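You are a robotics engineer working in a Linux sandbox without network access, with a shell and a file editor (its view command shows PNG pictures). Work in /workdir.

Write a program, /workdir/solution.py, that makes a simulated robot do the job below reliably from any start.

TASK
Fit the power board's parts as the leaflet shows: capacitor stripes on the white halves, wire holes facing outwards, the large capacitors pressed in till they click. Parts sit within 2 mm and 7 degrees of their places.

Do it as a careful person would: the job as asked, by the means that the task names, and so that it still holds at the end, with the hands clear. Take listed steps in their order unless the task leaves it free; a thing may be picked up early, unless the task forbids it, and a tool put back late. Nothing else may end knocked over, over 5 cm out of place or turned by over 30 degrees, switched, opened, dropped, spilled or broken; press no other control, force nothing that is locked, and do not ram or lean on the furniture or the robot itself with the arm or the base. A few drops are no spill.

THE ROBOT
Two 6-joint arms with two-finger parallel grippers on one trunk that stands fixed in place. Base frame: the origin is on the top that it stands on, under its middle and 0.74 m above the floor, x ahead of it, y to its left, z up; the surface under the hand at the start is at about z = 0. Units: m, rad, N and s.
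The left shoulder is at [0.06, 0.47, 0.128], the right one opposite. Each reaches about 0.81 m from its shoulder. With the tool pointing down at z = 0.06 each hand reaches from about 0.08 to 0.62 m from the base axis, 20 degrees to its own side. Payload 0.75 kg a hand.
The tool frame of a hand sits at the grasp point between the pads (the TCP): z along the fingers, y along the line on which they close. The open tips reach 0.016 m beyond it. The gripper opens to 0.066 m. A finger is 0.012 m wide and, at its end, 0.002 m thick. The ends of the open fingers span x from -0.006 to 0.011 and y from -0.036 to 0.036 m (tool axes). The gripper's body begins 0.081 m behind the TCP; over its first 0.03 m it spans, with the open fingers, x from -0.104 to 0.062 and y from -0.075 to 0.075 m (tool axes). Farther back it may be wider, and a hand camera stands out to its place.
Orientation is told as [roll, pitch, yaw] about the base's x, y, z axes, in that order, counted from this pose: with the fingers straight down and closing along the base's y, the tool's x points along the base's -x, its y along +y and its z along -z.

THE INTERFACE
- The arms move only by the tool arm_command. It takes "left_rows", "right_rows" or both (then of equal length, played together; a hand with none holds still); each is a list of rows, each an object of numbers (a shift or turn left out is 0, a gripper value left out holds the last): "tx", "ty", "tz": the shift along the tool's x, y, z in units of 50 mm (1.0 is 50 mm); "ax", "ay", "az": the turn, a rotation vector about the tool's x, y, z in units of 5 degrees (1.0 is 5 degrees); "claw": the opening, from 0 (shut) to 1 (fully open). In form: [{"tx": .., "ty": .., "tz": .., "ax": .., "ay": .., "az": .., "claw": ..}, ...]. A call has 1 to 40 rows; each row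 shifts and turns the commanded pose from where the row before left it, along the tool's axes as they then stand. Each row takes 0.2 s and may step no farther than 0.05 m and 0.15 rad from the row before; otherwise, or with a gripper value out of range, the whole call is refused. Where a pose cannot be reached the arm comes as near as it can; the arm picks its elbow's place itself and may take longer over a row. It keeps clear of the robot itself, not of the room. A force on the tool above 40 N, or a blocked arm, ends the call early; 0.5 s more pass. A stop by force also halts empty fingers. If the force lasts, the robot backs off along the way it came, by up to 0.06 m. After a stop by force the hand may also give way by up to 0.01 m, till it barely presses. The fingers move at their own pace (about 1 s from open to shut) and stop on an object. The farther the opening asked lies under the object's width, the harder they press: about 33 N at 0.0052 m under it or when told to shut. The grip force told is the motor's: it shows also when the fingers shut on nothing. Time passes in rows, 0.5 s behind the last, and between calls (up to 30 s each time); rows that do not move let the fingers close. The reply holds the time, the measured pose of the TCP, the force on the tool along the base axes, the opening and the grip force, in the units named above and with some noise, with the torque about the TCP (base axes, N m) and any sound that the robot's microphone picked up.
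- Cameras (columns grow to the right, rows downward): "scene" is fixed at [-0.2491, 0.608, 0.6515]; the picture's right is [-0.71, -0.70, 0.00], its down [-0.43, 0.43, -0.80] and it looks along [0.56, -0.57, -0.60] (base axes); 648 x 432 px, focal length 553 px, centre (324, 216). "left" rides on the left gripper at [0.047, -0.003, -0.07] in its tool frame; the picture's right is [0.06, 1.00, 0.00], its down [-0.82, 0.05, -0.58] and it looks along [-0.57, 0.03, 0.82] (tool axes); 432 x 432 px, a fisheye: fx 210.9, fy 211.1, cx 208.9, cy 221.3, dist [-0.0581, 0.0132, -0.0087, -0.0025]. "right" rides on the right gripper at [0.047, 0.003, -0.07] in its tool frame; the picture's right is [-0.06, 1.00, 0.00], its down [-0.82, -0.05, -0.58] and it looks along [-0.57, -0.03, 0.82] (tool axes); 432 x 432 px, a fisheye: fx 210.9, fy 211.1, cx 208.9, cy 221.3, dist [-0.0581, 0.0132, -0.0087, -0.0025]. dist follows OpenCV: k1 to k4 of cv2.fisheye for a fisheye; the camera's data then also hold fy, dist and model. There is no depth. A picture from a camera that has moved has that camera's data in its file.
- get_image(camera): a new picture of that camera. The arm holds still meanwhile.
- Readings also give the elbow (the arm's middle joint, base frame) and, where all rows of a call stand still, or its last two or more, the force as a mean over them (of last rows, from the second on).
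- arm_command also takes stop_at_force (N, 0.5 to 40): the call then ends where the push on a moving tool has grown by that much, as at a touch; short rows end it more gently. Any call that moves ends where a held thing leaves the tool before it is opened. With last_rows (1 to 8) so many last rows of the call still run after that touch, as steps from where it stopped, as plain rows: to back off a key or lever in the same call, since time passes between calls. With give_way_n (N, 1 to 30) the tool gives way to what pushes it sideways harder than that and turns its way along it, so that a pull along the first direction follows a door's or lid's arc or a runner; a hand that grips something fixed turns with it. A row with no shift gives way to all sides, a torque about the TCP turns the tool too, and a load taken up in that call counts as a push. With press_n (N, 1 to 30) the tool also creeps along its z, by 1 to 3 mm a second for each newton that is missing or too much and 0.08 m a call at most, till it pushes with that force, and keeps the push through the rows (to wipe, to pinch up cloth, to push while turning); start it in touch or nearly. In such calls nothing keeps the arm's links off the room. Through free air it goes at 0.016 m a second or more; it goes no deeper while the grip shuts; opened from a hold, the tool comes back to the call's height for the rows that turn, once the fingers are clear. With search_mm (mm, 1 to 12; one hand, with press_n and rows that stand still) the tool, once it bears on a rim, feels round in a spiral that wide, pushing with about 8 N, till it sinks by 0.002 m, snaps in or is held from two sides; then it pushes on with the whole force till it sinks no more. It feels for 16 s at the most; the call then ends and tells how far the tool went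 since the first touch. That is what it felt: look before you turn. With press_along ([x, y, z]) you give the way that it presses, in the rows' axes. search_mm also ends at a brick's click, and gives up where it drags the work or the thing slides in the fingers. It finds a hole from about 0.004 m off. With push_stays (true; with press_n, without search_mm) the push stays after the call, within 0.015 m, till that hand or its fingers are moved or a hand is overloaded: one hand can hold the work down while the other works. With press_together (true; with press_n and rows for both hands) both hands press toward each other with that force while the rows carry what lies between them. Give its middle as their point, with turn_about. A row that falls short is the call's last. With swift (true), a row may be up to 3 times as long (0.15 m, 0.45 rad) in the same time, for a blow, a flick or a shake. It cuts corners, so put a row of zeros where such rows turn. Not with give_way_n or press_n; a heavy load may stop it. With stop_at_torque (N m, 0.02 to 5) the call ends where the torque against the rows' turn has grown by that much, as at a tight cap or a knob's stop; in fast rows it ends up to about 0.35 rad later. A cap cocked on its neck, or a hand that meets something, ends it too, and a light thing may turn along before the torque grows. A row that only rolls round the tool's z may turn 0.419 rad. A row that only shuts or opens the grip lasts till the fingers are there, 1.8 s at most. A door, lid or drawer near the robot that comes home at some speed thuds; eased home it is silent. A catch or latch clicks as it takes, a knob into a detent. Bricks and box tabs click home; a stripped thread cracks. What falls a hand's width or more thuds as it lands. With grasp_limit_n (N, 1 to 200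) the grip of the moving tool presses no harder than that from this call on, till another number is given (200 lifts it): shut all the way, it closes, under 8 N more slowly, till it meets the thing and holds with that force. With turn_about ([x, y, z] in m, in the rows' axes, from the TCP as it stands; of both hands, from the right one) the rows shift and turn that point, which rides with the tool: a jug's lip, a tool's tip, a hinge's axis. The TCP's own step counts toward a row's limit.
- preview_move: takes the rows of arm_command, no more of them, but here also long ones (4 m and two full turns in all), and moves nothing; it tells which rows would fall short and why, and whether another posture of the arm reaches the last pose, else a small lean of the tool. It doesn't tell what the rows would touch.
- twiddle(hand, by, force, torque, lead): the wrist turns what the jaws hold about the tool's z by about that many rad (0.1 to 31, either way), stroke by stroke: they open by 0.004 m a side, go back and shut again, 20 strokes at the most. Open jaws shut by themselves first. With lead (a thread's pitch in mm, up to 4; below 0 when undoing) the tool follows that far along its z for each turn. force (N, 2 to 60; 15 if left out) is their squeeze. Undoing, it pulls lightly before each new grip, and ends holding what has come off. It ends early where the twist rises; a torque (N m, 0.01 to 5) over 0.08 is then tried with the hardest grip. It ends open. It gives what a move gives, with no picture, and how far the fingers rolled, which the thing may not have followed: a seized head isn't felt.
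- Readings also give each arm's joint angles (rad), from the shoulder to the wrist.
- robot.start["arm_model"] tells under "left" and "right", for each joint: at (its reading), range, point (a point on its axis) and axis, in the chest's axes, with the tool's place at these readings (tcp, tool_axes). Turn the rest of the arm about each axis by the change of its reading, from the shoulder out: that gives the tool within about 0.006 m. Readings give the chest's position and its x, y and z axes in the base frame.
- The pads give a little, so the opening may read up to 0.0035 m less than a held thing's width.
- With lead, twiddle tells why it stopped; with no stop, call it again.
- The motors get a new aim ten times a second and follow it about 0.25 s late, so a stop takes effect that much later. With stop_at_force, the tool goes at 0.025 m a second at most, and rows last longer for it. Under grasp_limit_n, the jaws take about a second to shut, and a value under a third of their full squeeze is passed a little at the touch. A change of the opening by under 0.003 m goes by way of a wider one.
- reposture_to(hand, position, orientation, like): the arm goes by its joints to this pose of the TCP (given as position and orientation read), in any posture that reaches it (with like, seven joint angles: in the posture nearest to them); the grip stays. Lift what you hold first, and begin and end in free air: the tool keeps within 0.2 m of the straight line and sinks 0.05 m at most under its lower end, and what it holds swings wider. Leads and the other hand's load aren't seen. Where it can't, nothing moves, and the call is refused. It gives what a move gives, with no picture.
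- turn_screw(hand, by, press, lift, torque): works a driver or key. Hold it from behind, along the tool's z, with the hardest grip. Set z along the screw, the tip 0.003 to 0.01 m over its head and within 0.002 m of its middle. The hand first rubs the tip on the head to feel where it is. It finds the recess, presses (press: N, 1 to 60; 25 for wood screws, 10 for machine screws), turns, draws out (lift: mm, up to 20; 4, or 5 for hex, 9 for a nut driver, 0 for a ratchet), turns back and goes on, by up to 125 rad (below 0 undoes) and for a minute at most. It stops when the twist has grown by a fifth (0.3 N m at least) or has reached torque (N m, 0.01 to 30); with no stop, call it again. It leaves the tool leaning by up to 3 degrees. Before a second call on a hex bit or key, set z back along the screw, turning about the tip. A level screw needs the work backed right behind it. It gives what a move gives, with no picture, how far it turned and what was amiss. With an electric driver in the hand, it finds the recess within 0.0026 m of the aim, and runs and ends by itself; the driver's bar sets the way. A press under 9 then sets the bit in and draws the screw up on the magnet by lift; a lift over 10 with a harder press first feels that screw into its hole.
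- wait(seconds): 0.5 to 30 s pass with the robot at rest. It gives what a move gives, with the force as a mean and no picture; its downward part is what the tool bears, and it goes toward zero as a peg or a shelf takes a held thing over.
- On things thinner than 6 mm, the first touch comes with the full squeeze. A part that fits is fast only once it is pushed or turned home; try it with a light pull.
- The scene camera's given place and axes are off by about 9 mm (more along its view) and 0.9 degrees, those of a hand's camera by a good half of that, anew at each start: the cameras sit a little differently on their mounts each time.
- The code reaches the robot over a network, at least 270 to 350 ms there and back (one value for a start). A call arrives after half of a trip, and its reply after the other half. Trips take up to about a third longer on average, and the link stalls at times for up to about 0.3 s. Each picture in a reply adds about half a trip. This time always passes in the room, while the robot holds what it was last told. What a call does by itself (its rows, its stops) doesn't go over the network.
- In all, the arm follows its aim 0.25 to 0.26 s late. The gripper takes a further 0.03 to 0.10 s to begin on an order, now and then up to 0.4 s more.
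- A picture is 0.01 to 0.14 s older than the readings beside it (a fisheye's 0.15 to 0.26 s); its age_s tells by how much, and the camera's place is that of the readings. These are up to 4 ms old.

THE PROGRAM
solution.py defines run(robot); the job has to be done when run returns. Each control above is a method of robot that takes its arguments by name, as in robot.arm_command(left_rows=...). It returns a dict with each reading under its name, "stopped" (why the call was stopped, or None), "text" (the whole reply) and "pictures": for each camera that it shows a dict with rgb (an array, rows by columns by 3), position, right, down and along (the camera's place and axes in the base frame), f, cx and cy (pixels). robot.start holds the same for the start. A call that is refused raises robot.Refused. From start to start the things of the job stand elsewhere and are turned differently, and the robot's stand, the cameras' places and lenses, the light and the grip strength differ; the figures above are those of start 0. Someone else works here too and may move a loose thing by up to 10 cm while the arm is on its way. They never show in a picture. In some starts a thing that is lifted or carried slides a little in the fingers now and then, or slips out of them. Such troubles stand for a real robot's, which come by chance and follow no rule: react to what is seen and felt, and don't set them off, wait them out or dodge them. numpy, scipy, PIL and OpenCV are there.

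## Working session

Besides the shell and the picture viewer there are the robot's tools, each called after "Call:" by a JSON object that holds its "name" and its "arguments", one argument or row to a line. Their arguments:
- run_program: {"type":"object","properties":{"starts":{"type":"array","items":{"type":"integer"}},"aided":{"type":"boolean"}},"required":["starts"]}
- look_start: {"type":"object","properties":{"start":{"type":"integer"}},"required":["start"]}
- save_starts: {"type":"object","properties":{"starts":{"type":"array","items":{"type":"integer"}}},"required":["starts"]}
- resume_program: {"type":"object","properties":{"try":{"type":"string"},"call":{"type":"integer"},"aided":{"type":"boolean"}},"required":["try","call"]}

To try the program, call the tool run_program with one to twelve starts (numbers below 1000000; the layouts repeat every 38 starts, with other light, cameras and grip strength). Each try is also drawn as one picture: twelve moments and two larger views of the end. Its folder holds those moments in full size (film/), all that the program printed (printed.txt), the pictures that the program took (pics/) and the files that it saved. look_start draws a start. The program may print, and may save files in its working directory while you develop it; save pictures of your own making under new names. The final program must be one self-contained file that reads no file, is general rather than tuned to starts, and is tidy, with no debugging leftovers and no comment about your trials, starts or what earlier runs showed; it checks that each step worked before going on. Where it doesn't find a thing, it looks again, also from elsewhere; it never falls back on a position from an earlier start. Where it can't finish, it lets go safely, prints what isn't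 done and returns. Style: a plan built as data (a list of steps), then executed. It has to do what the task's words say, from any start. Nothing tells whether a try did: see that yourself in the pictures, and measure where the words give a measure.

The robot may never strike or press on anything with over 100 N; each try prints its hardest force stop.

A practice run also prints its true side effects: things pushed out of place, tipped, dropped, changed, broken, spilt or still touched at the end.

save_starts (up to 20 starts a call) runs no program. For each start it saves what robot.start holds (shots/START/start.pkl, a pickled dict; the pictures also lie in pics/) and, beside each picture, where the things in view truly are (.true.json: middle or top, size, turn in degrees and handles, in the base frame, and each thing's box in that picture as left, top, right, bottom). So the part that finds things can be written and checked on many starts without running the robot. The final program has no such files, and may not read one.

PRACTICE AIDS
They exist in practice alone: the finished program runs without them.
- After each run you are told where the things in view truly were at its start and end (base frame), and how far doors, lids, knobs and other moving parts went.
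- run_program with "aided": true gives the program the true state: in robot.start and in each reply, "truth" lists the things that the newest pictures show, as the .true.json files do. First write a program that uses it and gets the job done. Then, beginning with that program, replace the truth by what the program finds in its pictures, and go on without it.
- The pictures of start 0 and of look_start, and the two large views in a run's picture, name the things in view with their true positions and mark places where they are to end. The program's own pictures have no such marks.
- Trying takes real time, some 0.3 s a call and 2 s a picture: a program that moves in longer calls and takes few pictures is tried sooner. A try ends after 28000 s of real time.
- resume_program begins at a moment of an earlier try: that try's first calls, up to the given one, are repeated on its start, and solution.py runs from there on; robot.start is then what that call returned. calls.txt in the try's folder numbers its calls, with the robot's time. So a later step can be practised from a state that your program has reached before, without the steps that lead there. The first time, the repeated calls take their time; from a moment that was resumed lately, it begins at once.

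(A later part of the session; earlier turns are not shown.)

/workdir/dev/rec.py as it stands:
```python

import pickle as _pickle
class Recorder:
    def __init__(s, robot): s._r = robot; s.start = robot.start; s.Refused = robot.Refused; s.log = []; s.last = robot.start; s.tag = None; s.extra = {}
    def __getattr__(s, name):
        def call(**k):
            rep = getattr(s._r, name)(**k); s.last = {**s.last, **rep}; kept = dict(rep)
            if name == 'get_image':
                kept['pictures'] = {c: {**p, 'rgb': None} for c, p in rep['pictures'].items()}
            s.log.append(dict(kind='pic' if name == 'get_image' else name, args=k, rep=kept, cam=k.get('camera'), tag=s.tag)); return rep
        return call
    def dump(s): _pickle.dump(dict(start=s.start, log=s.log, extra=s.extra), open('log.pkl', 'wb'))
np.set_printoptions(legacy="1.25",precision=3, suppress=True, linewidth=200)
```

Call:
{"name": "run_program", "arguments": {
  "starts": [92,93,94,96,97,98,104,108,109,110,111,113]
}}

```text
start 92: the program ran to its end; ended at 2156 s after 908 calls; force stops 0; side effects: none; picture: runs/031_start92/film.png
truly, at the start (base frame, m): buzzer middle [0.418, -0.137, 0.01], turned 8.0 degrees; film capacitor middle [0.403, -0.066, 0.006], turned 102.0 degrees; screw terminal middle [0.372, 0.413, 0.006], turned -2.0 degrees; screw terminal middle [0.376, 0.353, 0.006], turned 162.0 degrees; choke middle [0.114, -0.019, 0.014], turned -121.0 degrees; small capacitor middle [0.473, -0.156, 0.008], turned 38.0 degrees; small capacitor middle [0.268, 0.07, 0.008], turned -179.0 degrees; power relay middle [0.441, -0.025, 0.016], turned 1.0 degrees; power relay middle [0.306, 0.331, 0.016], turned -67.0 degrees; power relay middle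 [0.159, 0.204, 0.016], turned -174.0 degrees; transformer middle [0.063, 0.126, 0.017], turned 85.0 degrees; heat sink middle [0.162, -0.151, 0.007], turned -16.0 degrees; large capacitor middle [0.332, 0.071, 0.015], turned 2.0 degrees; large capacitor middle [0.133, 0.329, 0.013], turned -86.0 degrees; power board holder middle [0.275, -0.07, 0.014], turned -90.0 degrees; leaflet middle [0.598, 0.014, 0.133], turned -88.0 degrees
truly, at the end (base frame, m): buzzer middle [0.275, -0.154, 0.026], turned -95.0 degrees; film capacitor middle [0.261, 0.0, 0.029], turned 90.0 degrees; screw terminal middle [0.223, 0.008, 0.028], turned -90.0 degrees; screw terminal middle [0.223, -0.034, 0.028], turned -90.0 degrees; choke middle [0.271, -0.046, 0.03], turned 92.0 degrees; small capacitor middle [0.275, -0.12, 0.032], turned 179.0 degrees; small capacitor middle [0.275, -0.084, 0.032], turned 0.0 degrees; power relay middle [0.233, -0.146, 0.032], turned -90.0 degrees; power relay middle [0.233, -0.074, 0.032], turned -90.0 degrees; power relay middle [0.233, -0.11, 0.032], turned -90.0 degrees; transformer middle [0.307, -0.002, 0.033], turned -90.0 degrees; heat sink middle [0.317, -0.144, 0.038], turned -90.0 degrees; large capacitor middle [0.315, -0.098, 0.039], turned -90.0 degrees; large capacitor middle [0.315, -0.056, 0.04], turned -90.0 degrees; spacer middle [0.235, -0.365, 0.025], turned -90.0 degrees; thumb nut middle [0.293, -0.365, 0.021], turned -90.0 degrees
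All parts are fitted.

start 93: the program ran to its end; ended at 2096 s after 867 calls; force stops 0; side effects: none; picture: runs/031_start93/film.png
truly, at the start (base frame, m): buzzer middle [0.413, -0.106, 0.01], turned 70.0 degrees; film capacitor middle [0.105, 0.116, 0.006], turned 103.0 degrees; screw terminal middle [0.357, 0.045, 0.006], turned -149.0 degrees; screw terminal middle [0.229, 0.088, 0.006], turned 179.0 degrees; choke middle [0.329, -0.09, 0.014], turned -137.0 degrees; small capacitor middle [0.382, -0.319, 0.008], turned 0.0 degrees; small capacitor middle [0.271, 0.08, 0.008], turned 178.0 degrees; power relay middle [0.127, -0.235, 0.016], turned 85.0 degrees; power relay middle [0.09, 0.014, 0.016], turned -96.0 degrees; power relay middle [0.234, 0.383, 0.016], turned 117.0 degrees; transformer middle [0.416, 0.007, 0.017], turned 144.0 degrees; heat sink middle [0.464, -0.296, 0.007], turned 94.0 degrees; large capacitor middle [0.429, 0.311, 0.013], turned -129.0 degrees; large capacitor middle [0.05, 0.154, 0.013], turned 152.0 degrees; power board holder middle [0.225, -0.07, 0.014], turned -90.0 degrees; electronic load middle [0.4, 0.628, 0.052], turned -90.0 degrees
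truly, at the end (base frame, m): buzzer middle [0.225, -0.154, 0.026], turned 89.0 degrees; film capacitor middle [0.211, 0.0, 0.029], turned -90.0 degrees; screw terminal middle [0.173, -0.034, 0.028], turned -91.0 degrees; screw terminal middle [0.173, 0.008, 0.028], turned -90.0 degrees; choke middle [0.221, -0.046, 0.03], turned 86.0 degrees; small capacitor middle [0.225, -0.12, 0.032], turned 178.0 degrees; small capacitor middle [0.225, -0.084, 0.032], turned 0.0 degrees; power relay middle [0.183, -0.146, 0.032], turned -90.0 degrees; power relay middle [0.183, -0.11, 0.032], turned -90.0 degrees; power relay middle [0.183, -0.074, 0.032], turned -90.0 degrees; transformer middle [0.257, -0.002, 0.033], turned -91.0 degrees; heat sink middle [0.267, -0.144, 0.038], turned -89.0 degrees; large capacitor middle [0.265, -0.056, 0.039], turned -90.0 degrees; large capacitor middle [0.265, -0.098, 0.039], turned -90.0 degrees; thumb nut middle [0.243, -0.365, 0.021], turned -90.0 degrees; spacer middle [0.243, -0.413, 0.025], turned -90.0 degrees
All parts are fitted.

start 94: the program ran to its end; ended at 2071 s after 844 calls; force stops 0; side effects: none; picture: runs/031_start94/film.png
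truly, at the start (base frame, m): buzzer middle [0.463, -0.166, 0.01], turned -177.0 degrees; film capacitor middle [0.221, 0.394, 0.006], turned 173.0 degrees; screw terminal middle [0.386, 0.123, 0.006], turned 158.0 degrees; screw terminal middle [0.325, 0.116, 0.006], turned -13.0 degrees; choke middle [0.141, 0.034, 0.014], turned 33.0 degrees; small capacitor middle [0.175, -0.175, 0.008], turned 35.0 degrees; small capacitor middle [0.47, 0.434, 0.008], turned 96.0 degrees; power relay middle [0.4, -0.09, 0.016], turned 95.0 degrees; power relay middle [0.098, 0.171, 0.016], turned -68.0 degrees; power relay middle [0.136, 0.324, 0.016], turned 87.0 degrees; transformer middle [0.441, 0.071, 0.017], turned 5.0 degrees; heat sink middle [0.15, -0.033, 0.007], turned -143.0 degrees; large capacitor middle [0.486, 0.289, 0.013], turned -90.0 degrees; large capacitor middle [0.428, 0.411, 0.013], turned 1.0 degrees; clock module middle [0.409, -0.411, 0.017], turned -90.0 degrees; control knob middle [0.351, -0.387, 0.022], turned -90.0 degrees
truly, at the end (base frame, m): buzzer middle [0.275, -0.104, 0.026], turned 90.0 degrees; film capacitor middle [0.261, 0.05, 0.029], turned -90.0 degrees; screw terminal middle [0.223, 0.058, 0.028], turned -90.0 degrees; screw terminal middle [0.223, 0.016, 0.028], turned -90.0 degrees; choke middle [0.271, 0.004, 0.03], turned -90.0 degrees; small capacitor middle [0.275, -0.07, 0.032], turned -180.0 degrees; small capacitor middle [0.275, -0.034, 0.032], turned 0.0 degrees; power relay middle [0.233, -0.096, 0.032], turned -90.0 degrees; power relay middle [0.233, -0.06, 0.032], turned -91.0 degrees; power relay middle [0.233, -0.024, 0.032], turned -90.0 degrees; transformer middle [0.307, 0.048, 0.033], turned -90.0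 degrees; heat sink middle [0.317, -0.094, 0.038], turned -90.0 degrees; large capacitor middle [0.315, -0.048, 0.04], turned -90.0 degrees; large capacitor middle [0.315, -0.006, 0.039], turned -90.0 degrees; spacer middle [0.293, -0.363, 0.025], turned -90.0 degrees; spacer middle [0.235, -0.363, 0.025], turned -90.0 degrees
fit the large capacitor at (26, 40) mm of the board: the fingers did not get round the large capacitor
All parts are fitted.

start 96: the program ran to its end; ended at 2174 s after 917 calls; force stops 0; side effects: none; picture: runs/031_start96/film.png
truly, at the start (base frame, m): buzzer middle [0.281, -0.104, 0.016], turned 178.0 degrees; film capacitor middle [0.203, 0.234, 0.006], turned -27.0 degrees; screw terminal middle [0.478, 0.414, 0.006], turned -141.0 degrees; screw terminal middle [0.328, 0.238, 0.006], turned 89.0 degrees; choke middle [0.417, 0.506, 0.014], turned 113.0 degrees; small capacitor middle [0.39, 0.122, 0.008], turned 47.0 degrees; small capacitor middle [0.37, 0.208, 0.008], turned 152.0 degrees; power relay middle [0.393, 0.058, 0.016], turned -160.0 degrees; power relay middle [0.097, 0.019, 0.016], turned 148.0 degrees; power relay middle [0.031, 0.29, 0.016], turned 139.0 degrees; transformer middle [0.111, 0.243, 0.017], turned 173.0 degrees; heat sink middle [0.352, -0.029, 0.007], turned 48.0 degrees; large capacitor middle [0.367, 0.362, 0.029], turned 173.0 degrees; large capacitor middle [0.25, 0.541, 0.013], turned -16.0 degrees; leaflet middle [0.539, -0.46, 0.133], turned -90.0 degrees; clock module middle [0.359, -0.311, 0.017], turned -90.0 degrees
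truly, at the end (base frame, m): buzzer middle [0.225, -0.004, 0.026], turned -91.0 degrees; film capacitor middle [0.211, 0.15, 0.029], turned 90.0 degrees; screw terminal middle [0.173, 0.158, 0.028], turned -91.0 degrees; screw terminal middle [0.173, 0.116, 0.028], turned -90.0 degrees; choke middle [0.221, 0.104, 0.03], turned 90.0 degrees; small capacitor middle [0.225, 0.03, 0.032], turned -179.0 degrees; small capacitor middle [0.225, 0.066, 0.032], turned -1.0 degrees; power relay middle [0.183, 0.04, 0.032], turned -90.0 degrees; power relay middle [0.183, 0.004, 0.032], turned -90.0 degrees; power relay middle [0.183, 0.076, 0.032], turned -90.0 degrees; transformer middle [0.257, 0.148, 0.033], turned -90.0 degrees; heat sink middle [0.267, 0.006, 0.038], turned -90.0 degrees; large capacitor middle [0.265, 0.052, 0.04], turned -90.0 degrees; large capacitor middle [0.265, 0.094, 0.04], turned -90.0 degrees; thumb nut middle [0.243, -0.311, 0.021], turned -90.0 degrees; wide parts block middle [0.279, 0.358, 0.006], turned -90.0 degrees
fit the transformer at (-70, 32) mm of the board: the transformer does not show where it was
All parts are fitted.

start 97: the program ran to its end; ended at 1693 s after 714 calls; force stops 0; side effects: none; picture: runs/031_start97/film.png
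truly, at the start (base frame, m): buzzer middle [0.171, 0.03, 0.01], turned -14.0 degrees; film capacitor middle [0.145, 0.1, 0.006], turned 146.0 degrees; screw terminal middle [0.185, 0.28, 0.006], turned -81.0 degrees; screw terminal middle [0.117, 0.158, 0.006], turned -32.0 degrees; choke middle [0.443, -0.09, 0.014], turned 5.0 degrees; small capacitor middle [0.408, -0.104, 0.008], turned 16.0 degrees; small capacitor middle [0.364, 0.381, 0.008], turned -52.0 degrees; power relay middle [0.398, -0.184, 0.016], turned 133.0 degrees; power relay middle [0.403, 0.0, 0.016], turned -162.0 degrees; power relay middle [0.119, 0.034, 0.016], turned -141.0 degrees; transformer middle [0.504, 0.287, 0.017], turned 1.0 degrees; heat sink middle [0.115, -0.206, 0.007], turned -174.0 degrees; large capacitor middle [0.463, -0.009, 0.013], turned -13.0 degrees; large capacitor middle [0.298, 0.067, 0.02], turned 19.0 degrees; power board holder middle [0.275, -0.07, 0.014], turned -90.0 degrees; wide parts block middle [0.332, 0.208, 0.006], turned -90.0 degrees
truly, at the end (base frame, m): buzzer middle [0.275, -0.154, 0.026], turned 89.0 degrees; film capacitor middle [0.261, 0.0, 0.029], turned 90.0 degrees; screw terminal middle [0.223, 0.008, 0.028], turned -90.0 degrees; screw terminal middle [0.223, -0.034, 0.028], turned -90.0 degrees; choke middle [0.271, -0.046, 0.03], turned 89.0 degrees; small capacitor middle [0.275, -0.12, 0.032], turned 179.0 degrees; small capacitor middle [0.275, -0.084, 0.032], turned 1.0 degrees; power relay middle [0.233, -0.146, 0.032], turned -90.0 degrees; power relay middle [0.233, -0.11, 0.032], turned -90.0 degrees; power relay middle [0.233, -0.074, 0.032], turned -90.0 degrees; transformer middle [0.307, -0.002, 0.033], turned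 -90.0 degrees; heat sink middle [0.317, -0.144, 0.038], turned -91.0 degrees; large capacitor middle [0.315, -0.098, 0.04], turned -90.0 degrees; large capacitor middle [0.315, -0.056, 0.04], turned -90.0 degrees; spacer middle [0.235, -0.365, 0.025], turned -90.0 degrees; thumb nut middle [0.293, -0.365, 0.021], turned -90.0 degrees
All parts are fitted.

start 98: the program ran to its end; ended at 1947 s after 835 calls; force stops 0; side effects: none; picture: runs/031_start98/film.png
truly, at the start (base frame, m): buzzer middle [0.066, -0.088, 0.01], turned 103.0 degrees; film capacitor middle [0.52, 0.281, 0.006], turned -168.0 degrees; screw terminal middle [0.452, 0.0, 0.006], turned -6.0 degrees; screw terminal middle [0.421, 0.434, 0.006], turned 124.0 degrees; choke middle [0.2, 0.149, 0.01], turned -73.0 degrees; small capacitor middle [0.355, -0.16, 0.008], turned -64.0 degrees; small capacitor middle [0.481, 0.382, 0.008], turned -117.0 degrees; power relay middle [0.479, -0.282, 0.018], turned -118.0 degrees; power relay middle [0.163, 0.293, 0.016], turned -14.0 degrees; power relay middle [0.108, 0.182, 0.016], turned 107.0 degrees; transformer middle [0.209, 0.347, 0.019], turned 89.0 degrees; heat sink middle [0.416, -0.137, 0.007], turned -95.0 degrees; large capacitor middle [0.258, 0.257, 0.03], turned 61.0 degrees; large capacitor middle [0.43, 0.072, 0.013], turned 120.0 degrees; clock module middle [0.409, -0.411, 0.017], turned -90.0 degrees; control knob middle [0.351, -0.387, 0.022], turned -90.0 degrees
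truly, at the end (base frame, m): buzzer middle [0.275, -0.104, 0.026], turned -90.0 degrees; film capacitor middle [0.261, 0.05, 0.029], turned -90.0 degrees; screw terminal middle [0.223, 0.016, 0.028], turned -90.0 degrees; screw terminal middle [0.223, 0.058, 0.028], turned -90.0 degrees; choke middle [0.271, 0.004, 0.03], turned -90.0 degrees; small capacitor middle [0.275, -0.07, 0.032], turned 180.0 degrees; small capacitor middle [0.275, -0.034, 0.032], turned -1.0 degrees; power relay middle [0.233, -0.096, 0.032], turned -91.0 degrees; power relay middle [0.233, -0.024, 0.032], turned -90.0 degrees; power relay middle [0.233, -0.06, 0.032], turned -90.0 degrees; transformer middle [0.307, 0.048, 0.033], turned -90.0 degrees; heat sink middle [0.317, -0.094, 0.038], turned -90.0 degrees; large capacitor middle [0.315, -0.006, 0.04], turned -90.0 degrees; large capacitor middle [0.315, -0.048, 0.04], turned -90.0 degrees; spacer middle [0.293, -0.363, 0.025], turned -90.0 degrees; spacer middle [0.235, -0.363, 0.025], turned -90.0 degrees
fit the transformer at (-70, 32) mm of the board: the left arm was stopped: stopped in row 1 (left hand): the held thing left the tool; the commanded pose is now the measured one
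All parts are fitted.

start 104: the program ran to its end; ended at 1850 s after 814 calls; force stops 0; side effects: none; picture: runs/031_start104/film.png
truly, at the start (base frame, m): buzzer middle [0.111, 0.012, 0.01], turned -83.0 degrees; film capacitor middle [0.402, 0.111, 0.006], turned 138.0 degrees; screw terminal middle [0.217, 0.438, 0.006], turned 5.0 degrees; screw terminal middle [0.042, 0.142, 0.006], turned 20.0 degrees; choke middle [0.386, -0.112, 0.014], turned 134.0 degrees; small capacitor middle [0.153, -0.151, 0.008], turned 106.0 degrees; small capacitor middle [0.216, 0.131, 0.008], turned 1.0 degrees; power relay middle [0.386, -0.06, 0.016], turned -23.0 degrees; power relay middle [0.419, -0.009, 0.016], turned 64.0 degrees; power relay middle [0.152, 0.126, 0.016], turned 94.0 degrees; transformer middle [0.509, 0.334, 0.017], turned 37.0 degrees; heat sink middle [0.447, -0.098, 0.007], turned -21.0 degrees; large capacitor middle [0.12, 0.289, 0.013], turned -153.0 degrees; large capacitor middle [0.27, 0.333, 0.03], turned 70.0 degrees; clock module middle [0.409, -0.411, 0.017], turned -90.0 degrees; control knob middle [0.351, -0.387, 0.022], turned -90.0 degrees
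truly, at the end (base frame, m): buzzer middle [0.275, -0.104, 0.026], turned -93.0 degrees; film capacitor middle [0.261, 0.05, 0.029], turned -90.0 degrees; screw terminal middle [0.223, 0.058, 0.028], turned -91.0 degrees; screw terminal middle [0.223, 0.016, 0.028], turned -91.0 degrees; choke middle [0.271, 0.004, 0.03], turned -89.0 degrees; small capacitor middle [0.275, -0.07, 0.032], turned -180.0 degrees; small capacitor middle [0.275, -0.034, 0.032], turned 0.0 degrees; power relay middle [0.233, -0.096, 0.032], turned -90.0 degrees; power relay middle [0.233, -0.06, 0.032], turned -90.0 degrees; power relay middle [0.233, -0.024, 0.032], turned -90.0 degrees; transformer middle [0.307, 0.048, 0.033], turned -90.0 degrees; heat sink middle [0.317, -0.094, 0.038], turned -90.0 degrees; large capacitor middle [0.315, -0.048, 0.04], turned -90.0 degrees; large capacitor middle [0.315, -0.006, 0.039], turned -90.0 degrees; spacer middle [0.293, -0.363, 0.025], turned -90.0 degrees; spacer middle [0.235, -0.363, 0.025], turned -90.0 degrees
fit the screw terminal at (-80, -52) mm of the board: the left arm was stopped: stopped in row 17 (left hand): the force on the tool changed by as much as was asked; the commanded pose now lies on the row's line, as far along as the tool got
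fit the large capacitor at (26, 40) mm of the board: the fingers did not get round the large capacitor
All parts are fitted.

start 108: the program ran to its end; ended at 1943 s after 774 calls; force stops 0; side effects: none; picture: runs/031_start108/film.png
truly, at the start (base frame, m): buzzer middle [0.073, -0.053, 0.01], turned -170.0 degrees; film capacitor middle [0.413, 0.465, 0.006], turned -177.0 degrees; screw terminal middle [0.273, 0.451, 0.006], turned -118.0 degrees; screw terminal middle [0.081, 0.012, 0.006], turned 139.0 degrees; choke middle [0.24, 0.211, 0.021], turned -125.0 degrees; small capacitor middle [0.115, -0.074, 0.008], turned -110.0 degrees; small capacitor middle [0.385, 0.051, 0.008], turned -123.0 degrees; power relay middle [0.422, -0.264, 0.016], turned 106.0 degrees; power relay middle [0.395, 0.015, 0.016], turned 14.0 degrees; power relay middle [0.459, 0.246, 0.016], turned -110.0 degrees; transformer middle [-0.025, 0.292, 0.017], turned 103.0 degrees; heat sink middle [0.39, 0.119, 0.007], turned -163.0 degrees; large capacitor middle [0.135, 0.217, 0.013], turned -91.0 degrees; large capacitor middle [0.51, 0.284, 0.013], turned -149.0 degrees; power board holder middle [0.225, 0.03, 0.014], turned -90.0 degrees; narrow parts block middle [0.275, -0.165, 0.006], turned -90.0 degrees
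truly, at the end (base frame, m): buzzer middle [0.225, -0.054, 0.026], turned -92.0 degrees; film capacitor middle [0.211, 0.1, 0.029], turned -90.0 degrees; screw terminal middle [0.173, 0.108, 0.028], turned -90.0 degrees; screw terminal middle [0.173, 0.066, 0.028], turned -90.0 degrees; choke middle [0.221, 0.054, 0.03], turned -89.0 degrees; small capacitor middle [0.225, -0.02, 0.032], turned 179.0 degrees; small capacitor middle [0.225, 0.016, 0.032], turned 0.0 degrees; power relay middle [0.183, -0.046, 0.032], turned -90.0 degrees; power relay middle [0.183, -0.01, 0.032], turned -90.0 degrees; power relay middle [0.183, 0.026, 0.032], turned -91.0 degrees; transformer middle [0.257, 0.098, 0.033], turned -90.0 degrees; heat sink middle [0.267, -0.044, 0.038], turned -90.0 degrees; large capacitor middle [0.265, 0.002, 0.039], turned -90.0 degrees; large capacitor middle [0.265, 0.044, 0.04], turned -90.0 degrees; thumb nut middle [0.243, -0.361, 0.021], turned -90.0 degrees; control knob middle [0.301, -0.337, 0.022], turned -90.0 degrees
All parts are fitted.

start 109: the program ran to its end; ended at 2395 s after 1019 calls; force stops 0; side effects: none; picture: runs/031_start109/film.png
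truly, at the start (base frame, m): buzzer middle [0.441, -0.101, 0.01], turned -168.0 degrees; film capacitor middle [0.131, 0.125, 0.006], turned 108.0 degrees; screw terminal middle [0.458, 0.184, 0.017], turned -19.0 degrees; screw terminal middle [0.274, 0.38, 0.006], turned 24.0 degrees; choke middle [0.262, 0.42, 0.014], turned -19.0 degrees; small capacitor middle [0.172, -0.166, 0.008], turned -178.0 degrees; small capacitor middle [0.445, 0.136, 0.008], turned -60.0 degrees; power relay middle [0.39, -0.115, 0.016], turned 111.0 degrees; power relay middle [0.166, 0.273, 0.016], turned -107.0 degrees; power relay middle [0.502, 0.316, 0.016], turned -143.0 degrees; transformer middle [0.096, 0.326, 0.017], turned -2.0 degrees; heat sink middle [0.112, -0.148, 0.007], turned -52.0 degrees; large capacitor middle [0.411, 0.475, 0.013], turned 45.0 degrees; large capacitor middle [0.445, -0.001, 0.013], turned -84.0 degrees; power board holder middle [0.275, -0.02, 0.014], turned -90.0 degrees; wide parts block middle [0.332, 0.258, 0.006], turned -90.0 degrees
truly, at the end (base frame, m): buzzer middle [0.275, -0.104, 0.026], turned -91.0 degrees; film capacitor middle [0.261, 0.05, 0.029], turned 90.0 degrees; screw terminal middle [0.223, 0.016, 0.028], turned -91.0 degrees; screw terminal middle [0.223, 0.058, 0.028], turned -90.0 degrees; choke middle [0.271, 0.004, 0.03], turned -89.0 degrees; small capacitor middle [0.275, -0.07, 0.032], turned -180.0 degrees; small capacitor middle [0.275, -0.034, 0.032], turned 0.0 degrees; power relay middle [0.233, -0.096, 0.032], turned -90.0 degrees; power relay middle [0.233, -0.06, 0.032], turned -90.0 degrees; power relay middle [0.233, -0.024, 0.032], turned -90.0 degrees; transformer middle [0.307, 0.048,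 0.033], turned -90.0 degrees; heat sink middle [0.317, -0.094, 0.038], turned -90.0 degrees; large capacitor middle [0.315, -0.006, 0.039], turned -90.0 degrees; large capacitor middle [0.315, -0.048, 0.04], turned -90.0 degrees; spacer middle [0.293, -0.363, 0.025], turned -90.0 degrees; spacer middle [0.235, -0.363, 0.025], turned -90.0 degrees
fit the film capacitor at (-72, -14) mm of the board: the right arm was stopped: stopped in row 7 (right hand): the held thing left the tool; the commanded pose is now the measured one
fit the heat sink at (72, 42) mm of the board: the fingers did not get round the heat sink
All parts are fitted.

start 110: the program ran to its end; ended at 2276 s after 964 calls; force stops 1, the hardest at 44 N; side effects: none; picture: runs/031_start110/film.png
truly, at the start (base frame, m): buzzer middle [0.397, -0.062, 0.01], turned -120.0 degrees; film capacitor middle [0.071, -0.134, 0.006], turned -21.0 degrees; screw terminal middle [0.098, 0.014, 0.006], turned -119.0 degrees; screw terminal middle [0.119, -0.06, 0.006], turned 21.0 degrees; choke middle [0.235, 0.378, 0.014], turned 62.0 degrees; small capacitor middle [0.015, -0.084, 0.008], turned -48.0 degrees; small capacitor middle [0.479, 0.245, 0.008], turned 161.0 degrees; power relay middle [0.126, -0.298, 0.021], turned -143.0 degrees; power relay middle [0.095, 0.174, 0.016], turned 68.0 degrees; power relay middle [0.122, 0.312, 0.016], turned 134.0 degrees; transformer middle [0.398, 0.043, 0.017], turned 169.0 degrees; heat sink middle [0.379, -0.133, 0.007], turned -141.0 degrees; large capacitor middle [0.364, 0.265, 0.03], turned -30.0 degrees; large capacitor middle [0.064, 0.144, 0.013], turned -3.0 degrees; leaflet middle [0.554, -0.025, 0.133], turned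 -88.0 degrees; power board holder middle [0.225, -0.07, 0.014], turned -90.0 degrees
truly, at the end (base frame, m): buzzer middle [0.225, -0.154, 0.026], turned 92.0 degrees; film capacitor middle [0.211, 0.0, 0.029], turned 90.0 degrees; screw terminal middle [0.173, 0.008, 0.028], turned -91.0 degrees; screw terminal middle [0.173, -0.034, 0.028], turned -90.0 degrees; choke middle [0.221, -0.046, 0.03], turned -90.0 degrees; small capacitor middle [0.225, -0.12, 0.032], turned 179.0 degrees; small capacitor middle [0.225, -0.084, 0.032], turned 1.0 degrees; power relay middle [0.183, -0.146, 0.032], turned -90.0 degrees; power relay middle [0.183, -0.11, 0.032], turned -90.0 degrees; power relay middle [0.183, -0.074, 0.032], turned -90.0 degrees; transformer middle [0.257, -0.002, 0.033], turned -90.0 degrees; heat sink middle [0.267, -0.144, 0.038], turned -91.0 degrees; large capacitor middle [0.265, -0.056, 0.04], turned -90.0 degrees; large capacitor middle [0.265, -0.098, 0.04], turned -90.0 degrees; thumb nut middle [0.243, -0.365, 0.021], turned -90.0 degrees; spacer middle [0.243, -0.413, 0.025], turned -90.0 degrees
All parts are fitted.

start 111: the program ran to its end; ended at 2177 s after 954 calls; force stops 0; side effects: none; picture: runs/031_start111/film.png
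truly, at the start (base frame, m): buzzer middle [0.441, -0.1, 0.01], turned -11.0 degrees; film capacitor middle [0.441, 0.131, 0.006], turned -173.0 degrees; screw terminal middle [0.165, -0.061, 0.006], turned 96.0 degrees; screw terminal middle [0.111, 0.338, 0.006], turned -160.0 degrees; choke middle [0.394, -0.032, 0.014], turned 45.0 degrees; small capacitor middle [0.419, 0.047, 0.008], turned 48.0 degrees; small capacitor middle [0.463, 0.054, 0.008], turned 170.0 degrees; power relay middle [0.127, 0.024, 0.016], turned 43.0 degrees; power relay middle [0.472, 0.487, 0.016], turned 86.0 degrees; power relay middle [0.502, 0.424, 0.016], turned -115.0 degrees; transformer middle [0.448, 0.186, 0.02], turned 123.0 degrees; heat sink middle [0.405, -0.184, 0.028], turned -29.0 degrees; large capacitor middle [0.094, 0.153, 0.013], turned -2.0 degrees; large capacitor middle [0.158, 0.101, 0.013], turned 18.0 degrees; clock module middle [0.409, -0.361, 0.017], turned -90.0 degrees; leaflet middle [0.589, -0.51, 0.133], turned -90.0 degrees
truly, at the end (base frame, m): buzzer middle [0.275, -0.054, 0.026], turned 91.0 degrees; film capacitor middle [0.261, 0.1, 0.029], turned 90.0 degrees; screw terminal middle [0.223, 0.066, 0.028], turned -90.0 degrees; screw terminal middle [0.223, 0.108, 0.028], turned -90.0 degrees; choke middle [0.271, 0.054, 0.03], turned 90.0 degrees; small capacitor middle [0.275, -0.02, 0.032], turned -180.0 degrees; small capacitor middle [0.275, 0.016, 0.032], turned 0.0 degrees; power relay middle [0.233, -0.01, 0.032], turned -90.0 degrees; power relay middle [0.233, 0.026, 0.032], turned -90.0 degrees; power relay middle [0.233, -0.046, 0.032], turned -90.0 degrees; transformer middle [0.307, 0.098, 0.033], turned -90.0 degrees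; heat sink middle [0.317, -0.044, 0.038], turned -90.0 degrees; large capacitor middle [0.315, 0.044, 0.04], turned -90.0 degrees; large capacitor middle [0.315, 0.001, 0.04], turned -90.0 degrees; thumb nut middle [0.293, -0.361, 0.021], turned -90.0 degrees; spacer middle [0.235, -0.361, 0.025], turned -90.0 degrees
fit the heat sink at (72, 42) mm of the board: the left arm does not reach far enough
fit the heat sink at (72, 42) mm of the board: no clear way for the left arm
All parts are fitted.

start 113: the program ran to its end; ended at 1996 s after 826 calls; force stops 0; side effects: none; picture: runs/031_start113/film.png
truly, at the start (base frame, m): buzzer middle [0.307, -0.212, 0.016], turned -150.0 degrees; film capacitor middle [0.299, 0.465, 0.006], turned 179.0 degrees; screw terminal middle [0.119, 0.307, 0.006], turned 141.0 degrees; screw terminal middle [0.143, 0.159, 0.006], turned -141.0 degrees; choke middle [0.258, 0.131, 0.014], turned 59.0 degrees; small capacitor middle [0.135, -0.011, 0.008], turned 94.0 degrees; small capacitor middle [0.246, 0.398, 0.008], turned -175.0 degrees; power relay middle [0.167, 0.038, 0.016], turned 159.0 degrees; power relay middle [0.473, 0.099, 0.016], turned -23.0 degrees; power relay middle [0.418, -0.086, 0.016], turned 87.0 degrees; transformer middle [0.505, 0.321, 0.017], turned 110.0 degrees; heat sink middle [0.412, 0.012, 0.007], turned -23.0 degrees; large capacitor middle [0.445, 0.249, 0.03], turned 135.0 degrees; large capacitor middle [0.403, 0.109, 0.013], turned 149.0 degrees; power board holder middle [0.275, -0.02, 0.014], turned -90.0 degrees; wide parts block middle [0.333, 0.257, 0.006], turned -90.0 degrees
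truly, at the end (base frame, m): buzzer middle [0.275, -0.104, 0.026], turned -92.0 degrees; film capacitor middle [0.261, 0.05, 0.029], turned 90.0 degrees; screw terminal middle [0.223, 0.058, 0.028], turned -90.0 degrees; screw terminal middle [0.223, 0.016, 0.028], turned -90.0 degrees; choke middle [0.271, 0.004, 0.03], turned -92.0 degrees; small capacitor middle [0.275, -0.07, 0.032], turned -179.0 degrees; small capacitor middle [0.275, -0.034, 0.032], turned 0.0 degrees; power relay middle [0.233, -0.06, 0.032], turned -90.0 degrees; power relay middle [0.233, -0.024, 0.032], turned -90.0 degrees; power relay middle [0.233, -0.096, 0.032], turned -90.0 degrees; transformer middle [0.307, 0.048, 0.033], turned -90.0 degrees; heat sink middle [0.317, -0.094, 0.038], turned -90.0 degrees; large capacitor middle [0.315, -0.006, 0.04], turned -90.0 degrees; large capacitor middle [0.315, -0.048, 0.039], turned -90.0 degrees; spacer middle [0.293, -0.363, 0.025], turned -90.0 degrees; spacer middle [0.235, -0.363, 0.025], turned -90.0 degrees
All parts are fitted.
```

```bash
cd /workdir; for d in runs/031_*; do echo "### $d pecks $(grep -c ' peck ' $d/trace.txt) snaps: $(awk '/== fit the large capacitor at \(-16/{k=1} /== fit the large capacitor at \(26/{k=2} /HEARD.*snap/{printf "%d ",k}' $d/trace.txt) thuds $(grep -c 'HEARD.*thud' $d/trace.txt)"; grep -E "TROUBLE|SEARCH|PRESS|SHOVE|PUT_DOWN|MAKE|FIND|CRASH|free False" $d/trace.txt | cut -c1-200 | sed 's/; the commanded pose[^[]*//'; grep "seat " $d/trace.txt | tail -14 | python -c "
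import sys,re,numpy as np
v=np.array([[float(x) for x in re.findall(r'-?\d+\.\d*',' '.join(re.findall(r'\[(.*?)\]',l)[:2]))] for l in sys.stdin if '[' in l])
print('   review: max angle %.1f xy %.1f z %.1f; large z'%(np.linalg.norm(v[:,:3],axis=1).max(),np.hypot(v[:,3],v[:,4]).max(),v[:,5].max()),v[-2:,5])"; done
```

```text
### runs/031_start104 pecks 15 snaps: 1 2  thuds 0
 428  SHOVE screw terminal
 445  TROUBLE the left arm was stopped: stopped in row 17 (left hand): the force on the tool changed by as much as was asked
1695  TROUBLE the fingers did not get round the large capacitor ['take', 'pick', 'seize', 'close_on']
   review: max angle 2.2 xy 1.4 z 1.0; large z [0.8 1. ]
### runs/031_start108 pecks 14 snaps: 1 2  thuds 0
   review: max angle 2.4 xy 1.1 z 1.4; large z [ 1.2 -0.5]
### runs/031_start109 pecks 26 snaps: 1 2  thuds 3
 287  TROUBLE the right arm was stopped: stopped in row 7 (right hand): the held thing left the tool['advance', 'inspect', 'follow', 'send']
 299   SEARCH film capacitor [0.145 0.011 0.015]
1895  TROUBLE the fingers did not get round the heat sink ['fit', 'advance', 'hand_over', 'close_on']
   review: max angle 2.6 xy 1.4 z 0.9; large z [0.9 0.4]
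### runs/031_start110 pecks 22 snaps: 1 2  thuds 0
 658  SHOVE screw terminal
1536  free False 0.32/0.75/0.95 block [None, None] opening 12.2 11.8
1556  free False 0.40/0.59/0.74 block [None, None] opening 11.8 11.8
   review: max angle 2.3 xy 1.7 z 0.5; large z [0.5 0.2]
### runs/031_start111 pecks 18 snaps: 1 2  thuds 0
1390  SEARCH transformer [0.441 0.181 0.023]
1573  TROUBLE the left arm does not reach far enough ['__enter__', 'pressing', 'touch', 'travel']
1710  TROUBLE no clear way for the left arm ['__enter__', 'pressing', 'touch', 'travel']
   review: max angle 3.4 xy 0.9 z 1.4; large z [1.2 0.9]
### runs/031_start113 pecks 17 snaps: 1 2  thuds 0
 569  PUT_DOWN buzzer
   review: max angle 3.8 xy 1.3 z 0.8; large z [0.8 0.6]
### runs/031_start92 pecks 15 snaps: 1 2  thuds 0
   review: max angle 1.7 xy 1.2 z 0.5; large z [0.5 0.4]
### runs/031_start93 pecks 19 snaps: 1 2  thuds 0
1780  SEARCH large capacitor [0.048 0.155 0.012]
   review: max angle 2.8 xy 1.1 z 0.7; large z [0.3 0.7]
### runs/031_start94 pecks 15 snaps: 1 2  thuds 0
1894  TROUBLE the fingers did not get round the large capacitor ['fit', 'advance', 'hand_over', 'close_on']
   review: max angle 1.9 xy 1.4 z 0.9; large z [0.9 0.6]
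### runs/031_start96 pecks 18 snaps: 1 2  thuds 0
 761  SHOVE screw terminal
 783  SHOVE screw terminal
1555  TROUBLE the transformer does not show where it was ['pick', 'seize', 'close_on', 'spot']
1568  SEARCH transformer [0.113 0.245 0.019]
   review: max angle 2.7 xy 1.4 z 1.2; large z [1.2 1.2]
### runs/031_start97 pecks 14 snaps: 1 2  thuds 0
   review: max angle 2.4 xy 1.7 z 1.2; large z [0.1 0.4]
### runs/031_start98 pecks 15 snaps: 1 2  thuds 0
1416  TROUBLE the left arm was stopped: stopped in row 1 (left hand): the held thing left the tool['travel', 'go', 'follow', 'send']
1418   SEARCH transformer [0.211 0.346 0.021]
   review: max angle 1.4 xy 1.1 z 0.6; large z [0.6 0.5]
```

View /workdir/runs/031_start111/film.png

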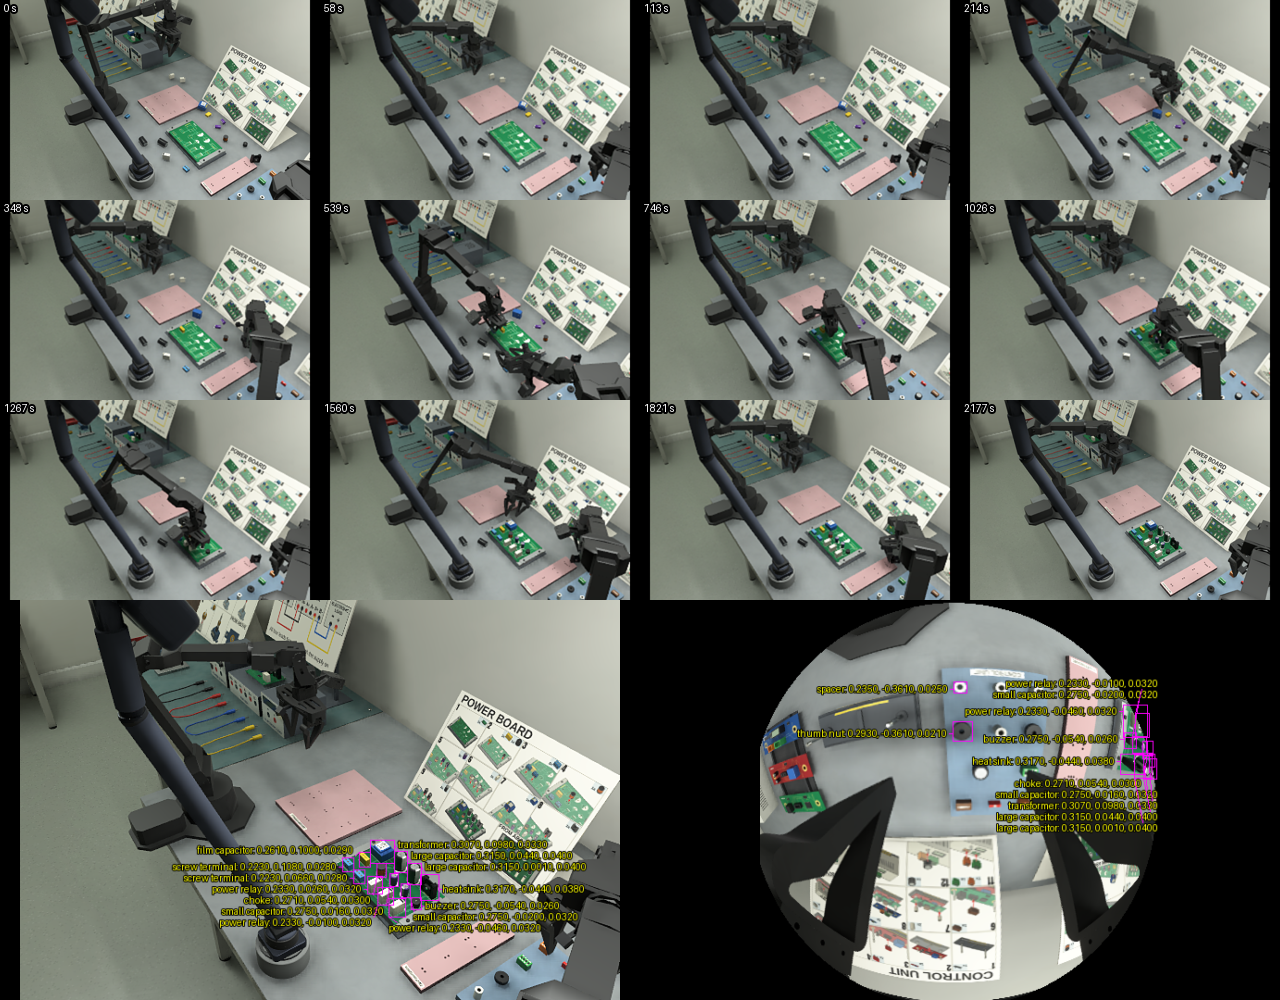

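```bash
cd /workdir; cp -r src bak/src_0052; ls; ls dev src; wc -l src/*; cat dev/build.py; cat dev/mk.sh
```

```text
__pycache__
bak
dev
pics
runs
shots
solution.py
src
start0
tmp
dev:
b1.py
b2.py
base.py
build.py
cam.py
cols.py
d1.py
dims.py
dry.py
dry2.py
dry3.py
dry4.py
dry5.py
dry6.py
e1.py
e2.py
e3.py
e4.py
e5.py
e6.py
e7.py
e8.py
e9.py
ed.py
eq.py
f1.py
f2.py
g0.py
g1.py
g2.py
g3.py
g4.py
g5.py
g6.py
h1.py
h2.py
h3.py
hooks.py
j1.py
j2.py
j3.py
j4.py
k1.py
k2.py
k3.py
k4.py
k5.py
k6.py
k7.py
kin.py
lib.py
m1.py
m2.py
m3.py
m4.py
m5.py
m6.py
m7.py
m8.py
mk.sh
p1.py
p2.py
p3.py
p4.py
p5.py
p6.py
p7.py
pre.py
q1.py
q2.py
q3.py
q4.py
q5.py
q6.py
rec.py
s1.py
s2.py
s3.py
s4.py
s5.py
sv.py
sv2.py
sv3.py
sv4.py
sv5.py
sv6.py
sv7.py
sv8.py
t.py
t1.py
t2.py
t3.py
t4.py
t5.py
t6.py
t7.py
t8.py
t9.py
u1.py
u2.py
u3.py
v1.py
v2.py
v3.py
v4.py
v5.py
v6.py
v7.py
v8.py
w1.py
w10.py
w2.py
w3.py
w4.py
w5.py
w6.py
w7.py
w8.py
w9.py
x1.py
x2.py
x3.py
xh.py

src:
10_geometry.py
15_solids.py
20_view.py
30_kinematics.py
35_arm.py
37_travel.py
40_board.py
41_pattern.py
45_models.py
46_kinds.py
47_fit.py
50_survey.py
60_cell.py
62_bench.py
65_grasps.py
70_handling.py
72_blocks.py
75_fitting.py
80_job.py
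   106 src/10_geometry.py
    90 src/15_solids.py
   116 src/20_view.py
   135 src/30_kinematics.py
   202 src/35_arm.py
    59 src/37_travel.py
   189 src/40_board.py
    46 src/41_pattern.py
   238 src/45_models.py
    66 src/46_kinds.py
   279 src/47_fit.py
   225 src/50_survey.py
   118 src/60_cell.py
   197 src/62_bench.py
   175 src/65_grasps.py
   249 src/70_handling.py
   192 src/72_blocks.py
   155 src/75_fitting.py
   149 src/80_job.py
  2986 total
import glob,re,sys
s=''.join(open(f).read() for f in sorted(glob.glob('/workdir/src/*.py')))
s=re.sub(r'\n+(# -{20,} )',r'\n\n\n\1',s); s=re.sub(r'\n{4,}','\n\n\n',s); s=re.sub(r'(# -{20,} .*)\n+',r'\1\n\n',s)
open(sys.argv[1],'w').write(s.rstrip()+'\n')
#!/bin/bash
cd /workdir/dev; cat ../src/*.py rec.py hooks.py "$@" > ../solution.py; python -c "import ast;ast.parse(open('/workdir/solution.py').read())"; date
```

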